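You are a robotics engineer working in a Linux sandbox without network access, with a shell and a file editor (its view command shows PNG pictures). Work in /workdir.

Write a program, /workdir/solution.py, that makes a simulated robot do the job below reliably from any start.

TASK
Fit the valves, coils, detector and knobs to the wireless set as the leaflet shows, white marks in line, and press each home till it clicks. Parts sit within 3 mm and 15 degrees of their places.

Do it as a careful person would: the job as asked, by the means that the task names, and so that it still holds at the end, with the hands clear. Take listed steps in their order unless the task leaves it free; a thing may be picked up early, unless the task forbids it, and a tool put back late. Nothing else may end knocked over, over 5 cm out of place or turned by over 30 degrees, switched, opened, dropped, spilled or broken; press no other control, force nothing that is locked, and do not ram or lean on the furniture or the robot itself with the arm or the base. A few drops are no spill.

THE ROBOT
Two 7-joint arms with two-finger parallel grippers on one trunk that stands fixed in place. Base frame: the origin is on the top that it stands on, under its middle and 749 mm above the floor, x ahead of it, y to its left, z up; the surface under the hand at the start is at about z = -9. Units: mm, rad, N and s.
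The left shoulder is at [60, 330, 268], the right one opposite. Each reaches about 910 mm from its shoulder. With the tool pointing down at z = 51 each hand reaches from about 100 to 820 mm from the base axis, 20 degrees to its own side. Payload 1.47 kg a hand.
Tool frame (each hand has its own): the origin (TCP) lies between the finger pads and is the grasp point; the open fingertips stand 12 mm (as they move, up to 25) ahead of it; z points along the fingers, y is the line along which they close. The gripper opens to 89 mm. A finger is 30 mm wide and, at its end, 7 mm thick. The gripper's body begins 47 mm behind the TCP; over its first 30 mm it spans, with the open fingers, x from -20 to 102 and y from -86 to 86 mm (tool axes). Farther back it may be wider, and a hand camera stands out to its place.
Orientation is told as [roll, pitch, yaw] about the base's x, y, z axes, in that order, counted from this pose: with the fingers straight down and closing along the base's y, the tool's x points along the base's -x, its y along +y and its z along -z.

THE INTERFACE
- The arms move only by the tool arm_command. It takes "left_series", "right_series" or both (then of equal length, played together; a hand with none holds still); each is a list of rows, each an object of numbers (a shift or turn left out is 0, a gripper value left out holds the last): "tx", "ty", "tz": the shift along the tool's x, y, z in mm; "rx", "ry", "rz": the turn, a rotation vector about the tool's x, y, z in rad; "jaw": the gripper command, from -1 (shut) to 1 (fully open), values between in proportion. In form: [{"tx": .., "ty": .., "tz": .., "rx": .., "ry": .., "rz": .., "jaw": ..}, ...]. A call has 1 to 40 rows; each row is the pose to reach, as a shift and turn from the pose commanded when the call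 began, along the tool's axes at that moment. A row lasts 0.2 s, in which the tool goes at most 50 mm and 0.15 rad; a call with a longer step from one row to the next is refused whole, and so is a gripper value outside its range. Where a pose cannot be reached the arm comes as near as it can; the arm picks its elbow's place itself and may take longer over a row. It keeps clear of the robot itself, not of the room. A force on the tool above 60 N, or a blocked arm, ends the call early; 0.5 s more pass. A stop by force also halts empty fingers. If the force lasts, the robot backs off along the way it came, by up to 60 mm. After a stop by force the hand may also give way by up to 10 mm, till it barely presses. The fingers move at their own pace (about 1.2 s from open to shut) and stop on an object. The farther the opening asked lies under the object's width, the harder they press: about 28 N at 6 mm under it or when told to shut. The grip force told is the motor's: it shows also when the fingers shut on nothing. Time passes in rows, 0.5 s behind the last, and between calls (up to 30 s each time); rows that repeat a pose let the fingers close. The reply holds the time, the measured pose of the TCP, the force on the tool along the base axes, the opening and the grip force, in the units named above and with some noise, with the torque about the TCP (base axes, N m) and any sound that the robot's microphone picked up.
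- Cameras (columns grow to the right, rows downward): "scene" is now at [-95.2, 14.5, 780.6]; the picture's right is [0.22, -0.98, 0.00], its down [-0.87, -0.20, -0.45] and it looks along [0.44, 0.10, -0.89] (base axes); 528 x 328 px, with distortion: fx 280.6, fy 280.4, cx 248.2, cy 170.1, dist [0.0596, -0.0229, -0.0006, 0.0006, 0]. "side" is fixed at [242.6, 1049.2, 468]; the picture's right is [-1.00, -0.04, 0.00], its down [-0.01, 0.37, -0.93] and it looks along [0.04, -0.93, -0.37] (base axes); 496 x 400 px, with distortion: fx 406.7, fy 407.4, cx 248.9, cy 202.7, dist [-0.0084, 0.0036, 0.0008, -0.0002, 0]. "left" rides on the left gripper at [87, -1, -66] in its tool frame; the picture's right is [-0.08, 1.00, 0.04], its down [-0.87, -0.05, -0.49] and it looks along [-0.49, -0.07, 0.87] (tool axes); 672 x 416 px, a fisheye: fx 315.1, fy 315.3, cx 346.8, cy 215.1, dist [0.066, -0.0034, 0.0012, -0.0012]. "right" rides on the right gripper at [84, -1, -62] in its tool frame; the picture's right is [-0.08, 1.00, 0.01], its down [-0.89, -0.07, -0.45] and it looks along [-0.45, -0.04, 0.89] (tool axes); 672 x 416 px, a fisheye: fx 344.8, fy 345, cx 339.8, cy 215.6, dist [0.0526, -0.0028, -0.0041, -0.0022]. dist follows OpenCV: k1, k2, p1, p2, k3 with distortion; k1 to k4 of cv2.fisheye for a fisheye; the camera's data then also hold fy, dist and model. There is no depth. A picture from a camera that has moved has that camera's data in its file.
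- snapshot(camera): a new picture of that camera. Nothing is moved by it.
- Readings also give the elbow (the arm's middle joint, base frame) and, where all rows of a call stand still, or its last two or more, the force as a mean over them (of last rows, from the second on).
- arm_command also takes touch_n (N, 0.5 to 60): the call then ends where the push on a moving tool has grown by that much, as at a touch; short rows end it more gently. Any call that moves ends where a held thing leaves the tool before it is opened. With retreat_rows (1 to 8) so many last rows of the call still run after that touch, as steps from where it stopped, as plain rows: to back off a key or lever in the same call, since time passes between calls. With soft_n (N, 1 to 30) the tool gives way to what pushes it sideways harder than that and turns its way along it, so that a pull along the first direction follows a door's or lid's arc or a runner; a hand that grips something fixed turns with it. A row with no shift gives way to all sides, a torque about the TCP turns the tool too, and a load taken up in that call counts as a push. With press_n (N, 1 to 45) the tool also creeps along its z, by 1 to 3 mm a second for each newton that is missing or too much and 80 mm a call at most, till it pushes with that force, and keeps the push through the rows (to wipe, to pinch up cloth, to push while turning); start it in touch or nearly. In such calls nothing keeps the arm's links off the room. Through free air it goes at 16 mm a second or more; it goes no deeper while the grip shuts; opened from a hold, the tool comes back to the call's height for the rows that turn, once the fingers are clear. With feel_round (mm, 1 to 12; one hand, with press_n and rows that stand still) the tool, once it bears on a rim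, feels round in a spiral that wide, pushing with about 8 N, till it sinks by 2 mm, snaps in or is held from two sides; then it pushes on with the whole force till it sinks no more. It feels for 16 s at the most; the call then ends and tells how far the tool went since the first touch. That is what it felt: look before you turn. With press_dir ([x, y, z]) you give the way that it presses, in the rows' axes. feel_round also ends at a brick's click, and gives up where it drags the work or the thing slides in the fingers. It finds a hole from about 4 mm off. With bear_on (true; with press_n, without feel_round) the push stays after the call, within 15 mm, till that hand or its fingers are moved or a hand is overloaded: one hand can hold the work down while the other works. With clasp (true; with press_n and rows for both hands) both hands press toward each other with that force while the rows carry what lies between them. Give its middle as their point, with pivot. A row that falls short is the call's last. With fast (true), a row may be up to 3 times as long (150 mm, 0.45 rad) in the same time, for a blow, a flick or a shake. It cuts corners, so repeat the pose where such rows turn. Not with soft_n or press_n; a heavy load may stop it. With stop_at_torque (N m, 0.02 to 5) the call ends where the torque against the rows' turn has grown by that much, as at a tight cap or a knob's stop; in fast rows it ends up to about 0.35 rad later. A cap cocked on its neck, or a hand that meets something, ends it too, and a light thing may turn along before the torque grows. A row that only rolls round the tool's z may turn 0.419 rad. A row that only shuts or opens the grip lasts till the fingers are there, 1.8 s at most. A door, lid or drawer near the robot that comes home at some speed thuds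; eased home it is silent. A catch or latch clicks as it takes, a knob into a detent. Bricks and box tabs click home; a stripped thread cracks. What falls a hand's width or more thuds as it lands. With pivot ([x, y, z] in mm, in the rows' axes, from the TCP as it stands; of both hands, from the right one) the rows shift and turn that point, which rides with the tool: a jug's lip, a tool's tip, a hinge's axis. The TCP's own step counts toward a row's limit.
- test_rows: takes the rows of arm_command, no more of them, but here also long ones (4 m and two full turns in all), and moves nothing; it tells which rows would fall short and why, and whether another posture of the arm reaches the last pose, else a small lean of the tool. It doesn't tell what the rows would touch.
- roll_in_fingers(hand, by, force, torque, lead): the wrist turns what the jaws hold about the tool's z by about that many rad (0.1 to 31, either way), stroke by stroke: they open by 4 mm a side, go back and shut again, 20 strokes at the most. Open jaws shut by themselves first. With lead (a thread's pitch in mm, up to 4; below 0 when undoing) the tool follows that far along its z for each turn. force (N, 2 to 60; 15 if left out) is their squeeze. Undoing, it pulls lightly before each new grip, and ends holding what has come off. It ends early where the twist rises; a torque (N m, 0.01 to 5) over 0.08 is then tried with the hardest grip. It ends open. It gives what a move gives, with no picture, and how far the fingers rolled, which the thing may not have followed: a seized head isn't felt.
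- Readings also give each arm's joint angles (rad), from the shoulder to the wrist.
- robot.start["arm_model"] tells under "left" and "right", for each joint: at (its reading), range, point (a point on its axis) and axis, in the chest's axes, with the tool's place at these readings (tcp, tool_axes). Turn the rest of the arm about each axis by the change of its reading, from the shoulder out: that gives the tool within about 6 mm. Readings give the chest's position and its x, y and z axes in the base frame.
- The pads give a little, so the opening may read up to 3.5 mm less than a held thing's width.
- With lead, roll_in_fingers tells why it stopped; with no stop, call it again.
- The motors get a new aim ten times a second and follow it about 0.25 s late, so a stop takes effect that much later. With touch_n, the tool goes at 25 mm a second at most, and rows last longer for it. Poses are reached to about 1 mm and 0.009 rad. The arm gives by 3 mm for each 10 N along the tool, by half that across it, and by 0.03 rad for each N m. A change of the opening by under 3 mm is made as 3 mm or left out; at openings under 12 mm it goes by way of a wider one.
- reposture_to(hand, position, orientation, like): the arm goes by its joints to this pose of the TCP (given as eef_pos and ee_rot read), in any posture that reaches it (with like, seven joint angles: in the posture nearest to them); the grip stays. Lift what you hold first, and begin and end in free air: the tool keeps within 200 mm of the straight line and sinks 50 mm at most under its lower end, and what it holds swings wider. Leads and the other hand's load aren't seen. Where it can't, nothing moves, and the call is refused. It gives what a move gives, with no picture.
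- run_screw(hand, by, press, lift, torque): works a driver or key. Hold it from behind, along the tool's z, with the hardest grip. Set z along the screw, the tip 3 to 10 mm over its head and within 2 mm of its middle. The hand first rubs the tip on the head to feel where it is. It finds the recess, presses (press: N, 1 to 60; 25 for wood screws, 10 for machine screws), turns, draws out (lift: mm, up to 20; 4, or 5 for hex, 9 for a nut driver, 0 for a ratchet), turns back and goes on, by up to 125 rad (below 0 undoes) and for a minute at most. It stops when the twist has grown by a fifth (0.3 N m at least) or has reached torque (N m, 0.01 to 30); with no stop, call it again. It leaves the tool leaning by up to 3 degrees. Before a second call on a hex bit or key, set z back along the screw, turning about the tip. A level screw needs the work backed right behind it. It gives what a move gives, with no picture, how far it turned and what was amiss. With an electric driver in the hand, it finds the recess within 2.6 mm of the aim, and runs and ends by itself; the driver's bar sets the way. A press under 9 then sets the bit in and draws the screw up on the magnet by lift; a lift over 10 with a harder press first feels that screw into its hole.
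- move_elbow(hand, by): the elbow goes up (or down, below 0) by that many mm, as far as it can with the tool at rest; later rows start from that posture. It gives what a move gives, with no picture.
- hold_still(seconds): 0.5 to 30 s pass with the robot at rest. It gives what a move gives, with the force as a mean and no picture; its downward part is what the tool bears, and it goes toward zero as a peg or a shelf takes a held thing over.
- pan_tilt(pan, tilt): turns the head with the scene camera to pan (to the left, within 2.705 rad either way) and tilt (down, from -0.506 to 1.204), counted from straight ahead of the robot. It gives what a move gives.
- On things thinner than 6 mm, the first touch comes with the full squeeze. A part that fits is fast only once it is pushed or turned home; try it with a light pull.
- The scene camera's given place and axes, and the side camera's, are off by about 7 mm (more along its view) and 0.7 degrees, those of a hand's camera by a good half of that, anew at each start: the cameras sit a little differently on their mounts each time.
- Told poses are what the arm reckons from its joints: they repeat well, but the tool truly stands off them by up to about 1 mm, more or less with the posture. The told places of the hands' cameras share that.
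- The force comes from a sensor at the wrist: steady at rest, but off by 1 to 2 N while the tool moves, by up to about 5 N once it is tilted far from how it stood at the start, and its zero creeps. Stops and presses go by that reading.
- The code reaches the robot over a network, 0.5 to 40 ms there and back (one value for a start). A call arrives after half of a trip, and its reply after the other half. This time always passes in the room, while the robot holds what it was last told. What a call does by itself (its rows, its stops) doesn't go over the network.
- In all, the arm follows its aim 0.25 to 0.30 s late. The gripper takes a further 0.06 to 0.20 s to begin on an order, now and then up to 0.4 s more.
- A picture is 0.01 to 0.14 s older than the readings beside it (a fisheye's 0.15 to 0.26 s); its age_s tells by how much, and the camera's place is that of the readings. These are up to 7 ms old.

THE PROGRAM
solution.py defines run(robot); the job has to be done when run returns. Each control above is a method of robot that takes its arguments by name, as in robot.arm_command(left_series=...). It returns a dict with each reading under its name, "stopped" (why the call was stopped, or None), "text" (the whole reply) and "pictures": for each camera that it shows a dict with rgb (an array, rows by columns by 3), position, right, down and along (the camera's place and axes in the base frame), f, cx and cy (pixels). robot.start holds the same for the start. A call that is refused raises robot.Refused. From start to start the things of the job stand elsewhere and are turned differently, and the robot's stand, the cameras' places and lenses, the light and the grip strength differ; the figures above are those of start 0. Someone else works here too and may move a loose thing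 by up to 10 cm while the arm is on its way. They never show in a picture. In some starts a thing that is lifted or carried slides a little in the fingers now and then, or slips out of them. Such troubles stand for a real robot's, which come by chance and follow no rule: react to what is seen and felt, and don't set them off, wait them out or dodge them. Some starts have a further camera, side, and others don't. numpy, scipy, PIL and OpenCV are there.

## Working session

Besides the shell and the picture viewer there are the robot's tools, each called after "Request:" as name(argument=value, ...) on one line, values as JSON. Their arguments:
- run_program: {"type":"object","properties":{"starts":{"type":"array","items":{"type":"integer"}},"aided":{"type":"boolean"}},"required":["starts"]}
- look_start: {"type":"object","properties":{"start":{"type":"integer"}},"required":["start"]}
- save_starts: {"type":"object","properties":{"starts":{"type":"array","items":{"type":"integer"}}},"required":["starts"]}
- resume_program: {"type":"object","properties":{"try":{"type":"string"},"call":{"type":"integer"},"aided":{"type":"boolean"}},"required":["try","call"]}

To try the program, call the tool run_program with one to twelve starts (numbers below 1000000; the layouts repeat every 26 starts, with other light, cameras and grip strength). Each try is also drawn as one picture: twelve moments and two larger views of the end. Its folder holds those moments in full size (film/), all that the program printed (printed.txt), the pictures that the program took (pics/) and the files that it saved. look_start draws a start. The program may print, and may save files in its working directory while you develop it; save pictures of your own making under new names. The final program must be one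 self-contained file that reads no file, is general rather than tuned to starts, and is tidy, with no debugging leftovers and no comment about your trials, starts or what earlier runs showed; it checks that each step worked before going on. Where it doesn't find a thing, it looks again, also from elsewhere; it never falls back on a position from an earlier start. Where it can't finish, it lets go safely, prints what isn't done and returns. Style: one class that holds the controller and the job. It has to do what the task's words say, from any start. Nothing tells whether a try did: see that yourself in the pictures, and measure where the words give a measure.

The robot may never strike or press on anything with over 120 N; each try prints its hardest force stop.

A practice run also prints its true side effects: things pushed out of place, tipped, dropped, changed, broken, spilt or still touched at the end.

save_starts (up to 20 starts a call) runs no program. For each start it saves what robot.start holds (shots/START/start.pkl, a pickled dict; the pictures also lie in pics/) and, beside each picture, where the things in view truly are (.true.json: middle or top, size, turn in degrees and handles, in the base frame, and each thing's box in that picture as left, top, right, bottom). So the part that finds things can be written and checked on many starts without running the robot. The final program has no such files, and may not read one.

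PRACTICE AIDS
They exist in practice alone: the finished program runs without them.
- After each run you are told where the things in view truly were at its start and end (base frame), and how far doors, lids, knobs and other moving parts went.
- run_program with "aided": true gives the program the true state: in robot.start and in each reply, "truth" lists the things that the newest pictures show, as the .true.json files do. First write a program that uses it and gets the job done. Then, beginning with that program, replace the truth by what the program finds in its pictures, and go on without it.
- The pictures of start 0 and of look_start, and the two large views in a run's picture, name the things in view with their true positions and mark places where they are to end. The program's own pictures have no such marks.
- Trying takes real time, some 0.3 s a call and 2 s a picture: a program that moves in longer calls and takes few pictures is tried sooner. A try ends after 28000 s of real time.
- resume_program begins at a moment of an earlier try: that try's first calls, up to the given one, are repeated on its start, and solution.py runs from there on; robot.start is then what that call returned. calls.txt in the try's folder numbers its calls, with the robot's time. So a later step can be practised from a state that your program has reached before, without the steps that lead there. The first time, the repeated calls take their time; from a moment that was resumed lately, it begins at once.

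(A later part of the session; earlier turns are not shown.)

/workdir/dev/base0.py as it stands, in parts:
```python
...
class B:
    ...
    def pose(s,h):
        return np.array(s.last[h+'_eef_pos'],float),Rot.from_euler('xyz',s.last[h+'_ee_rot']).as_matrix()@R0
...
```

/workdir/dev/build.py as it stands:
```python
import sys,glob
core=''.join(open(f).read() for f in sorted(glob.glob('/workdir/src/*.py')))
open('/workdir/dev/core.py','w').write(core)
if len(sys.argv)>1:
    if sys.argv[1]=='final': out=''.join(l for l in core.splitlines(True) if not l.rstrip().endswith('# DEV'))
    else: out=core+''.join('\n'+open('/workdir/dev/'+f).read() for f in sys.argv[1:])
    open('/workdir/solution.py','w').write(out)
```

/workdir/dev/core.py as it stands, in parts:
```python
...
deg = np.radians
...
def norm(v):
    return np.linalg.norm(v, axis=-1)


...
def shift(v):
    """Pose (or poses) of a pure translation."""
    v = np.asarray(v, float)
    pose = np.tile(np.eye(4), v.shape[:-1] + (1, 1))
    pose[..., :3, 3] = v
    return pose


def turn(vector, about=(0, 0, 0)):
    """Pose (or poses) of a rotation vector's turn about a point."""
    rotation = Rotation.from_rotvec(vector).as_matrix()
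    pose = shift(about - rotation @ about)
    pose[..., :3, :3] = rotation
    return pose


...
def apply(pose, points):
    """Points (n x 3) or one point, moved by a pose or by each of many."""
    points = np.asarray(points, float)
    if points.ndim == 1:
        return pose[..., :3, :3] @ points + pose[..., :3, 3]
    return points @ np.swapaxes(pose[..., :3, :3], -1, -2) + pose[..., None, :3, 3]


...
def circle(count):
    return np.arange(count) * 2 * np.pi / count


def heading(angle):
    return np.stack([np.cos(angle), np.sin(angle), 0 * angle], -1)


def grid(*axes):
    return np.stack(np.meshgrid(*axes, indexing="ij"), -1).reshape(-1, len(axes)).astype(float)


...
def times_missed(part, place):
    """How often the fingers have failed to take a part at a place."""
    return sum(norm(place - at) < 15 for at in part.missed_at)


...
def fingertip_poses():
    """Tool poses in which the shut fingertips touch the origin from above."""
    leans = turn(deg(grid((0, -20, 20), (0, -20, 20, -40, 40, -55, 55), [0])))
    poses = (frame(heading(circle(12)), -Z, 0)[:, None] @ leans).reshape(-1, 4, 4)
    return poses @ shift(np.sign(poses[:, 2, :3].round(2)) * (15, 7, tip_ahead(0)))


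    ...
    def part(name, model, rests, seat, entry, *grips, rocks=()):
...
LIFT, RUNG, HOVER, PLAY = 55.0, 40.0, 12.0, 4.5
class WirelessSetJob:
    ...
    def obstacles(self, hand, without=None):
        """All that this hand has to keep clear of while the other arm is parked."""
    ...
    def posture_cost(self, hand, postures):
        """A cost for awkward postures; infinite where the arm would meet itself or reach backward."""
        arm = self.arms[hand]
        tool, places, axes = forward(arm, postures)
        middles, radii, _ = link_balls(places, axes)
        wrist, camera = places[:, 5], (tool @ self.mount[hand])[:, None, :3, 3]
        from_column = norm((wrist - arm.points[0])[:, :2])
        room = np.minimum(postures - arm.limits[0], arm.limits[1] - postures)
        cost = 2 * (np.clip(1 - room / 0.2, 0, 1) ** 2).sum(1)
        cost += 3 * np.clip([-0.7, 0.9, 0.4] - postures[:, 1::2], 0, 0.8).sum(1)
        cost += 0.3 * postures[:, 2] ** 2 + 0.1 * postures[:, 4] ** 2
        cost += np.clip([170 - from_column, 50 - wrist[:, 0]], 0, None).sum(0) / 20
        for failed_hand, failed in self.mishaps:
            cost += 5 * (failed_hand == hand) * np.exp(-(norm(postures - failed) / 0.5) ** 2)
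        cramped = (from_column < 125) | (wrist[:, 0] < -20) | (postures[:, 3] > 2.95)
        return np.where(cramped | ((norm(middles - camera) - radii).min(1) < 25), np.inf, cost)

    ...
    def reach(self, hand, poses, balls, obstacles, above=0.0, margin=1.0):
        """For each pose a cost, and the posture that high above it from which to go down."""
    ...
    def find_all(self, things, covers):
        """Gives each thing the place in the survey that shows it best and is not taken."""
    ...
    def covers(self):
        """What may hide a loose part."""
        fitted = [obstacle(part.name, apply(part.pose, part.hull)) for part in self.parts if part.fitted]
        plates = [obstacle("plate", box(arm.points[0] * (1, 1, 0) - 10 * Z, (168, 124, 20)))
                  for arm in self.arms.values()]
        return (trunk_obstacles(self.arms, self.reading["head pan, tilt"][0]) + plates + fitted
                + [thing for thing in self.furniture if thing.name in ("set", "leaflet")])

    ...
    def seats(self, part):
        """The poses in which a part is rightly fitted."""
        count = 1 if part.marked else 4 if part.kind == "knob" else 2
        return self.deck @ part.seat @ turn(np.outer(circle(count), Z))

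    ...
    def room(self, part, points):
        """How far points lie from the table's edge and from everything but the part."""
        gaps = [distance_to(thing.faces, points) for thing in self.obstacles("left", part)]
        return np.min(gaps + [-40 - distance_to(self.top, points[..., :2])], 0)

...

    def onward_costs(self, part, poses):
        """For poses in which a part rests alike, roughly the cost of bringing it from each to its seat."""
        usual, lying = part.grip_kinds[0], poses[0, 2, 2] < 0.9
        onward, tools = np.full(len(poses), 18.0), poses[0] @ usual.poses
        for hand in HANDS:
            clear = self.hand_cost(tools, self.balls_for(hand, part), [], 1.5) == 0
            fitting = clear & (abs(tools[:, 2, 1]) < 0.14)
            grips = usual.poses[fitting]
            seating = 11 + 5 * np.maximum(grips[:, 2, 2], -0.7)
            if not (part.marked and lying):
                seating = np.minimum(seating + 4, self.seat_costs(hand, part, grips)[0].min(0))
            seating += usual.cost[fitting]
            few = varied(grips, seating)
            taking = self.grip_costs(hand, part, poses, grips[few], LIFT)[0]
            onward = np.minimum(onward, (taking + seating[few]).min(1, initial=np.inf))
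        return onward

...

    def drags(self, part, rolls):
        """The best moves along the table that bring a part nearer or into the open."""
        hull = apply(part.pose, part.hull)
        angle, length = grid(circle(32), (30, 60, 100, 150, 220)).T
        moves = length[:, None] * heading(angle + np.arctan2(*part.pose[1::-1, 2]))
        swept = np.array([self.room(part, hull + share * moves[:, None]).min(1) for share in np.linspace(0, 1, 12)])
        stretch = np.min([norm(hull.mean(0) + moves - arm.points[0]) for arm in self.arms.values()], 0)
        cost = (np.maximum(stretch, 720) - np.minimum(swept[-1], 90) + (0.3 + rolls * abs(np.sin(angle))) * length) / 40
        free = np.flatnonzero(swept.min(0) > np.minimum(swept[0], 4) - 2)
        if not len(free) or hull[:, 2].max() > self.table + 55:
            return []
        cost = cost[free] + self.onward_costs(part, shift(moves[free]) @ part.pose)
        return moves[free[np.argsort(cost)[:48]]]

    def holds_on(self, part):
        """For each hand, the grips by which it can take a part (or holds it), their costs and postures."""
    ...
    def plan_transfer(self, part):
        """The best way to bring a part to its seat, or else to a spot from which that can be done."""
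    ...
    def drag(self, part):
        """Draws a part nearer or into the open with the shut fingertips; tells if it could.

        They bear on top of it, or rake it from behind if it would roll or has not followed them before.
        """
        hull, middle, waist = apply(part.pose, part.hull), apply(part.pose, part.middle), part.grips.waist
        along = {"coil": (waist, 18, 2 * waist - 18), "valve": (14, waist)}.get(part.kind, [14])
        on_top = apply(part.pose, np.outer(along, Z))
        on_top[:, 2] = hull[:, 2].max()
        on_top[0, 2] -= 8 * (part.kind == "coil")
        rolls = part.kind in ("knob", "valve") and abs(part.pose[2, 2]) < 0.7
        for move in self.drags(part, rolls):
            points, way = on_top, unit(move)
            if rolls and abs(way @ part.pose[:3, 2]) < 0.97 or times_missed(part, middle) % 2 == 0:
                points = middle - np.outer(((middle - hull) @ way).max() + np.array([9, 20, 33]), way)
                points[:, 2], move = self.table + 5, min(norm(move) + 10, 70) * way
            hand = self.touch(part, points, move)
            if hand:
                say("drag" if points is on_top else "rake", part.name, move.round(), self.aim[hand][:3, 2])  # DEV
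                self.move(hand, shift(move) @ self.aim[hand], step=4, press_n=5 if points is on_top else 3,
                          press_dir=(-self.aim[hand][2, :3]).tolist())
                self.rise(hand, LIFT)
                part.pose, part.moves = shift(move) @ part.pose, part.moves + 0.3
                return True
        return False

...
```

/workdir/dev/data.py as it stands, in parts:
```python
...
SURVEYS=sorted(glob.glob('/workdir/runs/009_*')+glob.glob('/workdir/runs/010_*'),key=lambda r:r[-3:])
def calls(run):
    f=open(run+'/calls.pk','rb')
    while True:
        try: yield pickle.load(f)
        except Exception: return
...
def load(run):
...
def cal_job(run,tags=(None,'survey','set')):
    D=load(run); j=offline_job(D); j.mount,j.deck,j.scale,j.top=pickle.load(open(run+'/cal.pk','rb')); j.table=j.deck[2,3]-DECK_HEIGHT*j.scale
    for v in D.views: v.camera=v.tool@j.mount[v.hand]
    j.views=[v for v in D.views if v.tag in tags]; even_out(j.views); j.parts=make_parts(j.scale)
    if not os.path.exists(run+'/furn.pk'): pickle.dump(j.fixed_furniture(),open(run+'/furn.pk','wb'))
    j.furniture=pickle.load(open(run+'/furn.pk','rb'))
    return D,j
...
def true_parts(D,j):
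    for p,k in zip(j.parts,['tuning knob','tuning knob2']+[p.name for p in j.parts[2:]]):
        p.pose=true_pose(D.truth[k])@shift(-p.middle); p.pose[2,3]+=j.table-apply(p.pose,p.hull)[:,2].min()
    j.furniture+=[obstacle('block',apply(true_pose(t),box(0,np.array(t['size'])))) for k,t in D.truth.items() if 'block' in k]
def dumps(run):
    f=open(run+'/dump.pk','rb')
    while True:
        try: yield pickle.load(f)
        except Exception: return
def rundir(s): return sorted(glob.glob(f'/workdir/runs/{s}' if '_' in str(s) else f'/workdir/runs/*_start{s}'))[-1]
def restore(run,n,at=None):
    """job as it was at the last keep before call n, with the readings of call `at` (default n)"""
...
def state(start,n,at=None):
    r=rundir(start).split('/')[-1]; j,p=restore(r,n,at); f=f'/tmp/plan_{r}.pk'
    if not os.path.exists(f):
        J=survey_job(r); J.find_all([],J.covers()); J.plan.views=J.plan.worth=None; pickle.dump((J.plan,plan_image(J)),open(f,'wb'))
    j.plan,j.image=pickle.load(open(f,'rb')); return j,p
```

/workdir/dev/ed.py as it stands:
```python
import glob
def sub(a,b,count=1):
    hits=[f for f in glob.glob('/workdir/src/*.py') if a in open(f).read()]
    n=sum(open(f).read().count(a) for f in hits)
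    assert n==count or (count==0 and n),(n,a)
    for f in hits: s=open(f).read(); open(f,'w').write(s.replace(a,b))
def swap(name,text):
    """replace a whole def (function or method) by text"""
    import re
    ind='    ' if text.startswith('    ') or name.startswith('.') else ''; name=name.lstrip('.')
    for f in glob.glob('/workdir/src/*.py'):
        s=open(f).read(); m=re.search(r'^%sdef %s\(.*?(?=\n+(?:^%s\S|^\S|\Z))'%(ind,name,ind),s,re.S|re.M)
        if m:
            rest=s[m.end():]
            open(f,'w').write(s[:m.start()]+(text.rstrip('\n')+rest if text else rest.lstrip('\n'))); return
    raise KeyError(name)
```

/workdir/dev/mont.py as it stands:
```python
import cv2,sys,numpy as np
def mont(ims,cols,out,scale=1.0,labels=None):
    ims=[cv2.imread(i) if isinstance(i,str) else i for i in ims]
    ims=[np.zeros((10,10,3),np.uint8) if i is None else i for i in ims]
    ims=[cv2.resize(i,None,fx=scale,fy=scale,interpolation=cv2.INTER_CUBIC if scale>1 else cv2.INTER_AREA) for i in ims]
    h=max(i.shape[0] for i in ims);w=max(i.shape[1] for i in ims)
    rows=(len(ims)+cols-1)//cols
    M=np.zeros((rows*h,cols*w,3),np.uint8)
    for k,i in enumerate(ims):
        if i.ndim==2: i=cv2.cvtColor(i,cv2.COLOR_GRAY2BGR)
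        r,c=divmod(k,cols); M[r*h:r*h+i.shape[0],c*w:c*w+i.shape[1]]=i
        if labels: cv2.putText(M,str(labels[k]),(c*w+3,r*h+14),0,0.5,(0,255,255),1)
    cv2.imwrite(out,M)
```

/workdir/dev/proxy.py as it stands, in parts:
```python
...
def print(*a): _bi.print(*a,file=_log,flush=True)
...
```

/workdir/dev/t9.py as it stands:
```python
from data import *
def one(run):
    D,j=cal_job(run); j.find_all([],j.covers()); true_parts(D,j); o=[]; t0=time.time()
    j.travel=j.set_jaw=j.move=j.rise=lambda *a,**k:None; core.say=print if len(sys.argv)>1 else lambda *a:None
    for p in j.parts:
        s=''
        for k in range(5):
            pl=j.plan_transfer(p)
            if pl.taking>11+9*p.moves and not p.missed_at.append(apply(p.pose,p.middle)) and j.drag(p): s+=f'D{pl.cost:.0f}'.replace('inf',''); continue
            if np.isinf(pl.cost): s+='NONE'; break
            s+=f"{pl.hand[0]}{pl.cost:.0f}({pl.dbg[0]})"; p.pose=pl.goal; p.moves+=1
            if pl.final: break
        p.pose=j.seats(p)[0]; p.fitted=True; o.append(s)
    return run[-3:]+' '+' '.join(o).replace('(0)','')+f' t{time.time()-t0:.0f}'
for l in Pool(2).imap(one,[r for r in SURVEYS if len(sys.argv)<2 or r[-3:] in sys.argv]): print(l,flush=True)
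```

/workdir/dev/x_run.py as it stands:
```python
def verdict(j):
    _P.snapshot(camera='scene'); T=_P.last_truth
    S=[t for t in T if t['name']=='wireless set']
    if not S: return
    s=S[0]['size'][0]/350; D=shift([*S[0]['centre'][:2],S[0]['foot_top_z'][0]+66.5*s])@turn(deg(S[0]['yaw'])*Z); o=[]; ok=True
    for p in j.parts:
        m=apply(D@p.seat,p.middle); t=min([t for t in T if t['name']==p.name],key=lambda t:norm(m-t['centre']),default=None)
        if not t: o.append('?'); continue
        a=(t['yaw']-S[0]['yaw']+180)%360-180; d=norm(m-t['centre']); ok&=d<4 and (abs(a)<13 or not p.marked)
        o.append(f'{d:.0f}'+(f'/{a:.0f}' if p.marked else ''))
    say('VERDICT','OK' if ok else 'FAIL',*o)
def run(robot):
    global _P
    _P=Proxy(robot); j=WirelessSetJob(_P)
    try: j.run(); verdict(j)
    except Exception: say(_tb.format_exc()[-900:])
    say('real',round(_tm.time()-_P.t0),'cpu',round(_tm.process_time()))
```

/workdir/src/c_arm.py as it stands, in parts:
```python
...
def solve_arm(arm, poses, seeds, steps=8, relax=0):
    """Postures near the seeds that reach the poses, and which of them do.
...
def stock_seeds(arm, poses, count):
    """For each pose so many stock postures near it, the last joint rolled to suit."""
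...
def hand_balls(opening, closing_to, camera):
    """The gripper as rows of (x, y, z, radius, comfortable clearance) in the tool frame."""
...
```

```bash
cd /workdir/dev; cat > tmp.py <<'E'
from data import *
R=pickle.load(open('../runs/022_start236/R.pk','rb'))
j,p=restore('021_start253',200); arm=j.arms['left']; c=np.array([60,330])
for az,flip,w,tilt,roll,z,why,P,m in R:
    if w!=33 or roll or az==-50: continue
    b=hand_balls(w,w,m); p=apply(P,b[:,:3]); d=norm(p[:,:2]-c)-b[:,3]; i=d.argmin()
    q,g=solve_arm(arm,np.repeat(P[None],3,0),stock_seeds(arm,P[None],3),10,6)
    print(az,flip,tilt,z,round(norm(P[:2,3]-c)),'min',round(d[i]),'at z',round(p[i,2]),b[i,:4].round(),P[:3,0],q[g.argmax()],g.any())
E
OMP_NUM_THREADS=1 python3 tmp.py; cat > tmp2.py <<'E'
from data import *
# largest elbow angles reached / refused in the runs
top=[];ref=[]
for r in sorted(glob.glob('/workdir/runs/01[357]_*')+glob.glob('/workdir/runs/021_*')+glob.glob('/workdir/runs/00[6-9]_*')+glob.glob('/workdir/runs/01[012]_*')):
    if not os.path.exists(r+'/calls.pk'): continue
    for n,kw,x in calls(r):
        if n=='reposture_to' and 'like' in kw:
            (ref if isinstance(x,str) else top).append(kw['like'][3])
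b=[0,2.5,2.6,2.7,2.8,2.85,2.9,2.95,3,3.05,3.1,3.2]
print(b);print(np.histogram(top,b)[0]);print(np.histogram(ref,b)[0])
E
OMP_NUM_THREADS=1 timeout 500 python3 tmp2.py
```

```text
0 0 30 10 84 min 61 at z -4 [-15. -16.  24.   0.] [ 0.87  0.   -0.5 ] [ 0.49  0.45 -0.58  2.66 -2.83 -0.65  2.74] True
0 0 30 40 103 min 79 at z 26 [-15. -16.  24.   0.] [ 0.87  0.   -0.5 ] [-0.05 -0.41  0.06  3.06  0.03  1.01 -0.02] True
0 0 30 80 108 min 84 at z 66 [-15. -16.  24.   0.] [ 0.87  0.   -0.5 ] [-0.08 -0.58  0.09  3.01  0.05  1.23 -0.04] True
0 0 30 130 97 min 74 at z 116 [-15. -16.  24.   0.] [ 0.87  0.   -0.5 ] [-0.22 -0.81  0.24  2.96  0.12  1.5  -0.14] True
0 0 55 10 77 min 51 at z 8 [-15. -16.  24.   0.] [ 0.57  0.   -0.82] [-0.32  0.22  0.29  2.79 -0.08  1.09  0.07] True
0 0 55 40 111 min 84 at z 38 [-15. -16.  24.   0.] [ 0.57  0.   -0.82] [-0.3   0.16  0.28  2.7  -0.04  1.25  0.04] True
0 0 55 80 111 min 84 at z 78 [-15. -16.  24.   0.] [ 0.57  0.   -0.82] [-0.29  0.    0.29  2.7  -0.    1.4   0.  ] True
0 0 55 130 100 min 73 at z 128 [-15. -16.  24.   0.] [ 0.57  0.   -0.82] [-0.26 -0.2   0.26  2.71  0.03  1.59 -0.04] True
0 1 30 10 142 min 69 at z 125 [100.   0. -75.  24.] [-0.87 -0.    0.5 ] [-0.54  0.57  0.64  2.47  2.76 -0.79  0.46] True
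0 1 30 40 124 min 51 at z 155 [100.   0. -75.  24.] [-0.87 -0.    0.5 ] [-0.6   0.42  0.69  2.54  2.86 -0.82  0.37] True
0 1 30 80 115 min 42 at z 195 [100.   0. -75.  24.] [-0.87 -0.    0.5 ] [ 0.52 -0.63 -0.61  2.98 -0.31  1.26 -2.86] True
0 1 30 130 118 min 45 at z 245 [100.   0. -75.  24.] [-0.87 -0.    0.5 ] [-0.37 -0.72  0.39  2.9   0.18  1.46  2.93] True
0 1 55 10 73 min 47 at z 8 [ 15. -16.  24.   0.] [-0.57 -0.    0.82] [-0.7   0.26  0.63  2.81 -0.18  1.1  -2.98] True
0 1 55 40 110 min 83 at z 38 [ 15. -16.  24.   0.] [-0.57 -0.    0.82] [ 1.    0.27 -0.94  2.69  0.19  1.27  2.95] True
0 1 55 80 111 min 84 at z 78 [ 15. -16.  24.   0.] [-0.57 -0.    0.82] [-0.3   0.    0.3   2.7  -0.    1.4  -3.02] False
0 1 55 130 100 min 73 at z 128 [ 15. -16.  24.   0.] [-0.57 -0.    0.82] [-0.38 -0.21  0.39  2.71  0.04  1.59  3.02] False
-90 0 30 10 220 min 195 at z -4 [-15. -16.  24.   0.] [ 0.   -0.87 -0.5 ] [ 0.78  0.15  0.76  2.67 -0.13  0.9   0.11] True
-90 0 30 40 91 min 68 at z 26 [-15. -16.  24.   0.] [ 0.   -0.87 -0.5 ] [ 1.12 -0.54  0.6   3.09  0.33  1.08 -0.25] True
-90 0 30 80 96 min 73 at z 66 [-15. -16.  24.   0.] [ 0.   -0.87 -0.5 ] [ 1.65 -0.65 -0.1   3.05 -0.05  1.26  0.05] True
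-90 0 30 130 91 min 68 at z 116 [-15. -16.  24.   0.] [ 0.   -0.87 -0.5 ] [ 1.65 -0.83 -0.08  2.98 -0.04  1.52  0.05] True
-90 0 55 10 254 min 226 at z 8 [-15. -16.  24.   0.] [ 0.   -0.57 -0.82] [ 1.48  0.55  0.1   2.16 -0.04  1.4   0.04] True
-90 0 55 40 229 min 201 at z 38 [-15. -16.  24.   0.] [ 0.   -0.57 -0.82] [ 1.48  0.41  0.1   2.27 -0.03  1.42  0.03] True
-90 0 55 80 197 min 169 at z 78 [-15. -16.  24.   0.] [ 0.   -0.57 -0.82] [ 1.47  0.23  0.1   2.39 -0.01  1.48  0.02] True
-90 0 55 130 95 min 68 at z 128 [-15. -16.  24.   0.] [ 0.   -0.57 -0.82] [ 1.8  -0.22 -0.24  2.73 -0.03  1.59  0.04] True
-90 1 30 10 142 min 69 at z 125 [100.   0. -75.  24.] [-0.    0.87  0.5 ] [ 0.77 -0.15  0.86  2.94  0.17  0.84  3.02] True
-90 1 30 40 117 min 44 at z 155 [100.   0. -75.  24.] [-0.    0.87  0.5 ] [ 0.99 -0.43  0.69  3.01  0.31  1.03  2.9 ] True
-90 1 30 80 119 min 46 at z 195 [100.   0. -75.  24.] [-0.    0.87  0.5 ] [ 1.04 -0.61  0.61  2.97  0.3   1.25  2.87] True
-90 1 30 130 117 min 44 at z 245 [100.   0. -75.  24.] [-0.    0.87  0.5 ] [ 1.13 -0.75  0.46  2.9   0.22  1.48  2.88] True
-90 1 55 10 226 min 198 at z 8 [ 15. -16.  24.   0.] [-0.    0.57  0.82] [ 1.29  0.51  0.28  2.27 -0.11  1.35 -3.02] False
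-90 1 55 40 209 min 181 at z 38 [ 15. -16.  24.   0.] [-0.    0.57  0.82] [ 0.98  0.44  0.58  2.34 -0.18  1.41 -2.95] True
-90 1 55 80 102 min 75 at z 78 [15. 16. 24.  0.] [-0.    0.57  0.82] [ 1.72 -0.02 -0.15  2.73 -0.    1.39  3.02] False
-90 1 55 130 136 min 109 at z 128 [ 15. -16.  24.   0.] [-0.    0.57  0.82] [ 1.29 -0.08  0.28  2.59  0.01  1.59  3.02] False
[0, 2.5, 2.6, 2.7, 2.8, 2.85, 2.9, 2.95, 3, 3.05, 3.1, 3.2]
[7638  366  288  322  141  107   74   21    5    2    0]
[154  11  21   0   3  18   9   5   0   0   0]
```

```bash
cd /workdir/dev; cat > tmp.py <<'E'
from ed import *
sub("(postures[:, 3] > 2.95)","(postures[:, 3] > 3.08)")
sub("        cost += 0.3 * postures[:, 2] ** 2 + 0.1 * postures[:, 4] ** 2\n","        cost += 0.3 * postures[:, 2] ** 2 + 0.1 * postures[:, 4] ** 2 + 15 * np.maximum(postures[:, 3] - 2.9, 0)\n")
E
python3 tmp.py; python3 build.py; cat > tmp.py <<'E'
from data import *
for run in '021_start232','021_start253':
    j,p=state(run,[d[1] for d in dumps(rundir(run)) if d[0]=='keep' and d[2]==2][0]); P=p.pose
    for a in 0,8,15,22:
        for dx in -1,0,1:
            p.pose=shift((dx,dx,0))@P@turn(deg(a)*Z); pl=j.plan_transfer(p); print(run,a,dx,round(pl.cost,1),pl.__dict__.get('dbg'))
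r=[r for r in SURVEYS if r[-3:]=='114'][0]
D,j=cal_job(r); j.find_all([],j.covers()); true_parts(D,j)
for q in j.parts[:9]: q.pose=j.seats(q)[0]; q.fitted=True
p=j.parts[9]; P=p.pose; ax=P[:3,2]*(1,1,0)
for L in 0,30,60,100,150,220:
    p.pose=shift(L*ax)@P; pl=j.plan_transfer(p); print(L,apply(p.pose,p.middle),round(pl.cost,1),pl.__dict__.get('dbg'),j.room(p,apply(p.pose,p.hull)).min())
for L in 20,40,60,80,100,120:
    p.pose=shift((-L,0,0))@P; pl=j.plan_transfer(p); print(L,apply(p.pose,p.middle),round(pl.cost,1),pl.__dict__.get('dbg'))
for a in 20,40,60:
    p.pose=turn(deg(a)*Z,apply(P,15*Z))@P; pl=j.plan_transfer(p); print('turn',a,apply(p.pose,p.middle),round(pl.cost,1),pl.__dict__.get('dbg'))
p.pose=P
for x in range(860,1000,15):
    t=shift((x,-225,j.table+5))@fingertip_poses(); c,q=j.reach('right',t,hand_balls(0,0,j.mount['right']),j.obstacles('right',p),LIFT); ok=np.isfinite(c)
    print(x,ok.sum(),np.degrees(np.arccos(-t[ok,2,2])).min(initial=99))
E
OMP_NUM_THREADS=1 python3 tmp.py
```

```text
021_start232 0 -1 4.8 (30, 3.4)
021_start232 0 0 4.9 (30, 3.5)
021_start232 0 1 5.1 (30, 3.7)
021_start232 8 -1 4.8 (30, 3.4)
021_start232 8 0 4.9 (30, 3.5)
021_start232 8 1 5.0 (30, 3.6)
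021_start232 15 -1 4.9 (30, 3.5)
021_start232 15 0 5.0 (30, 3.6)
021_start232 15 1 5.1 (30, 3.7)
021_start232 22 -1 5.2 (30, 3.8)
021_start232 22 0 5.3 (30, 3.9)
021_start232 22 1 5.4 (30, 4.0)
021_start253 0 -1 6.5 (30, 4.5)
021_start253 0 0 6.3 (30, 4.4)
021_start253 0 1 6.2 (30, 4.3)
021_start253 8 -1 6.7 (30, 5.2)
021_start253 8 0 6.7 (30, 5.3)
021_start253 8 1 6.6 (30, 5.2)
021_start253 15 -1 6.7 (30, 5.3)
021_start253 15 0 6.6 (30, 5.2)
021_start253 15 1 6.4 (30, 4.7)
021_start253 22 -1 6.8 (30, 5.4)
021_start253 22 0 6.7 (30, 5.3)
021_start253 22 1 6.6 (30, 5.2)
0 [ 917.   -240.     11.57] inf None 67.53446010689807
30 [ 899.82 -215.46   11.57] inf None 44.251898513360445
60 [ 882.63 -190.92   11.57] 13.0 (90, 5.8) 20.969336919822837
100 [ 859.72 -158.2    11.57] 8.6 (55, 4.3) -4.227998884961366
150 [ 831.08 -117.3    11.57] inf None -6.361390686295925
220 [790.99 -60.03  11.57] 6.8 (45, 2.5) -5.898932415436107
20 [ 897.   -240.     11.57] 14.2 (90, 6.9)
40 [ 877.   -240.     11.57] 7.2 (55, 3.4)
60 [ 857.   -240.     11.57] 6.2 (70, 1.7)
80 [ 837.   -240.     11.57] 5.9 (70, 1.4)
100 [ 817.   -240.     11.57] 4.7 (55, 0.8)
120 [ 797.   -240.     11.57] 4.2 (55, 0.3)
turn 20 [ 909.97 -247.03   11.57] 6.3 (45, 2.5)
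turn 40 [ 905.76 -256.05   11.57] 4.1 (40, 0.4)
turn 60 [ 904.89 -265.96   11.57] 3.8 (55, 0.0)
860 24 28.28427124756841
875 18 28.28427124756841
890 14 40.00000000006828
905 15 40.00000000006828
920 6 44.721359550053656
935 1 58.523499553633215
950 0 99.0
965 0 99.0
980 0 99.0
995 0 99.0
```

```bash
cd /workdir/dev; cat > tmp.py <<'E'
from ed import *
swap('.drags','''    def drags(self, part, rolls):
        """The best moves along the table that bring a part nearer or into the open."""
        hull = apply(part.pose, part.hull)
        angle, length = grid(circle(32), (30, 60, 100, 150, 220)).T
        moves = length[:, None] * heading(angle + np.arctan2(*part.pose[1::-1, 2]))
        swept = np.array([self.room(part, hull + share * moves[:, None]).min(1) for share in np.linspace(0, 1, 12)])
        outward = min((hull.mean(0) - arm.points[0] for arm in self.arms.values()), key=norm)
        stretch = np.maximum(norm(outward + moves), 720)
        cost = (stretch - np.minimum(swept[-1], 90) + (0.3 + rolls * abs(np.sin(angle))) * length) / 40
        free = np.flatnonzero((swept.min(0) > np.minimum(swept[0], 4) - 2) & (stretch < max(norm(outward), 800)))
        if not len(free) or hull[:, 2].max() > self.table + 55:
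            return []
        cost = cost[free] + self.onward_costs(part, shift(moves[free]) @ part.pose, worst=28.0)
        return moves[free[np.argsort(cost)[:48]]]
''')
sub("def onward_costs(self, part, poses):","def onward_costs(self, part, poses, worst=18.0):")
sub("np.full(len(poses), 18.0)","np.full(len(poses), worst)")
sub('''            if rolls and abs(way @ part.pose[:3, 2]) < 0.97 or times_missed(part, middle) % 2 == 0:
''','''            if rakes or rolls and abs(way @ part.pose[:3, 2]) < 0.97:
''')
sub('''        for move in self.drags(part, rolls):
''','''        rakes = times_missed(part, middle) % 2 == (part.kind == "knob")
        for move in self.drags(part, rolls):
''')
sub("They bear on top of it, or rake it from behind if it would roll or has not followed them before.","By turns they bear on top of it or rake it from behind; what would roll is always raked.")
E
python3 tmp.py; python3 build.py proxy.py x_run.py;  OMP_NUM_THREADS=1 timeout 550 python3 t9.py 114 123 121 110 112 126 120 125 113 115 116 117
```

```text
110 l0 r0 r0 r8(90)l3(25) Dr5(70) l6(35) l7(55)l1 r5(55)l0 r4(55)r0 r5(55)r0 t19
112 l0 l0 l0 l7(90)l3(25) l3(25) l3(25) r6(40)r0 Dr7(70)r1 l9(70)l1(25) l1(25) t15
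113 l2(15) l0 l0 Dl3(25) l5(55) l4(25) r6(70)r0 r8(70)r0 r4(40)r0 l5(40)r0 t17
114 r3(30) r0 r1(15) r6(90) r5(55) r7(90)r3(25) r11(115)r6(55)r0 l5(55)r0 Dl7(70)r0 DDr16(90)r0 t48
115 r0 r1 l2(30) Dr3(35) r5(70) r8(90)l3(25) l3(40)r0 l4(40)r0 r4(40)l0 r11(115)l6(25)l0 t22
116 l2(30) l1(15) l4(30) Dl3(35) r9(35) l4(55) r4(25)r0 r4(40)r0 r9(90)r0 r13(115)l8(40)l0 t18
117 l0 l0 r0 l11(120)l3(25) l3(25) l3(25) r16(115)r12(55)r0 r5(55)r0 r12(90)r0 r18(90)r7(25)r1 t20
120 l1(15) l0 l2(30) l8(90)l3(25) l6(45) l4(45) r9(90)r0 Dl14(90)r9(40)r0 r12(90)l8(40)r0 r4(25)r0 t22
121 r3(30) r0 l0 r13(120)l3(25) r9(120)l3(25) DDr14(59) r5(25)r0 r5(55)r0 r4(55)r1 r8(70)r0 t19
123 l0 l1(15) l6(30) Dl4(35) r9(90)r3(25) l4(55) r5(40)r0 r4(40)r0 l4(40)l0 r5(25)l1 t16
125 l4 l1(15) r0(15) l3(25) Dl6(35) l2(25) l4(55)r0 r5(25)r0 r6(55)l0 r5(40)l0 t17
126 l1(15) r1(15) l0 l3(25) r9(55) r4(45) r7(70)r0 r5(55)r0 r5(55)l0 Dr8(25)r0 t18
```

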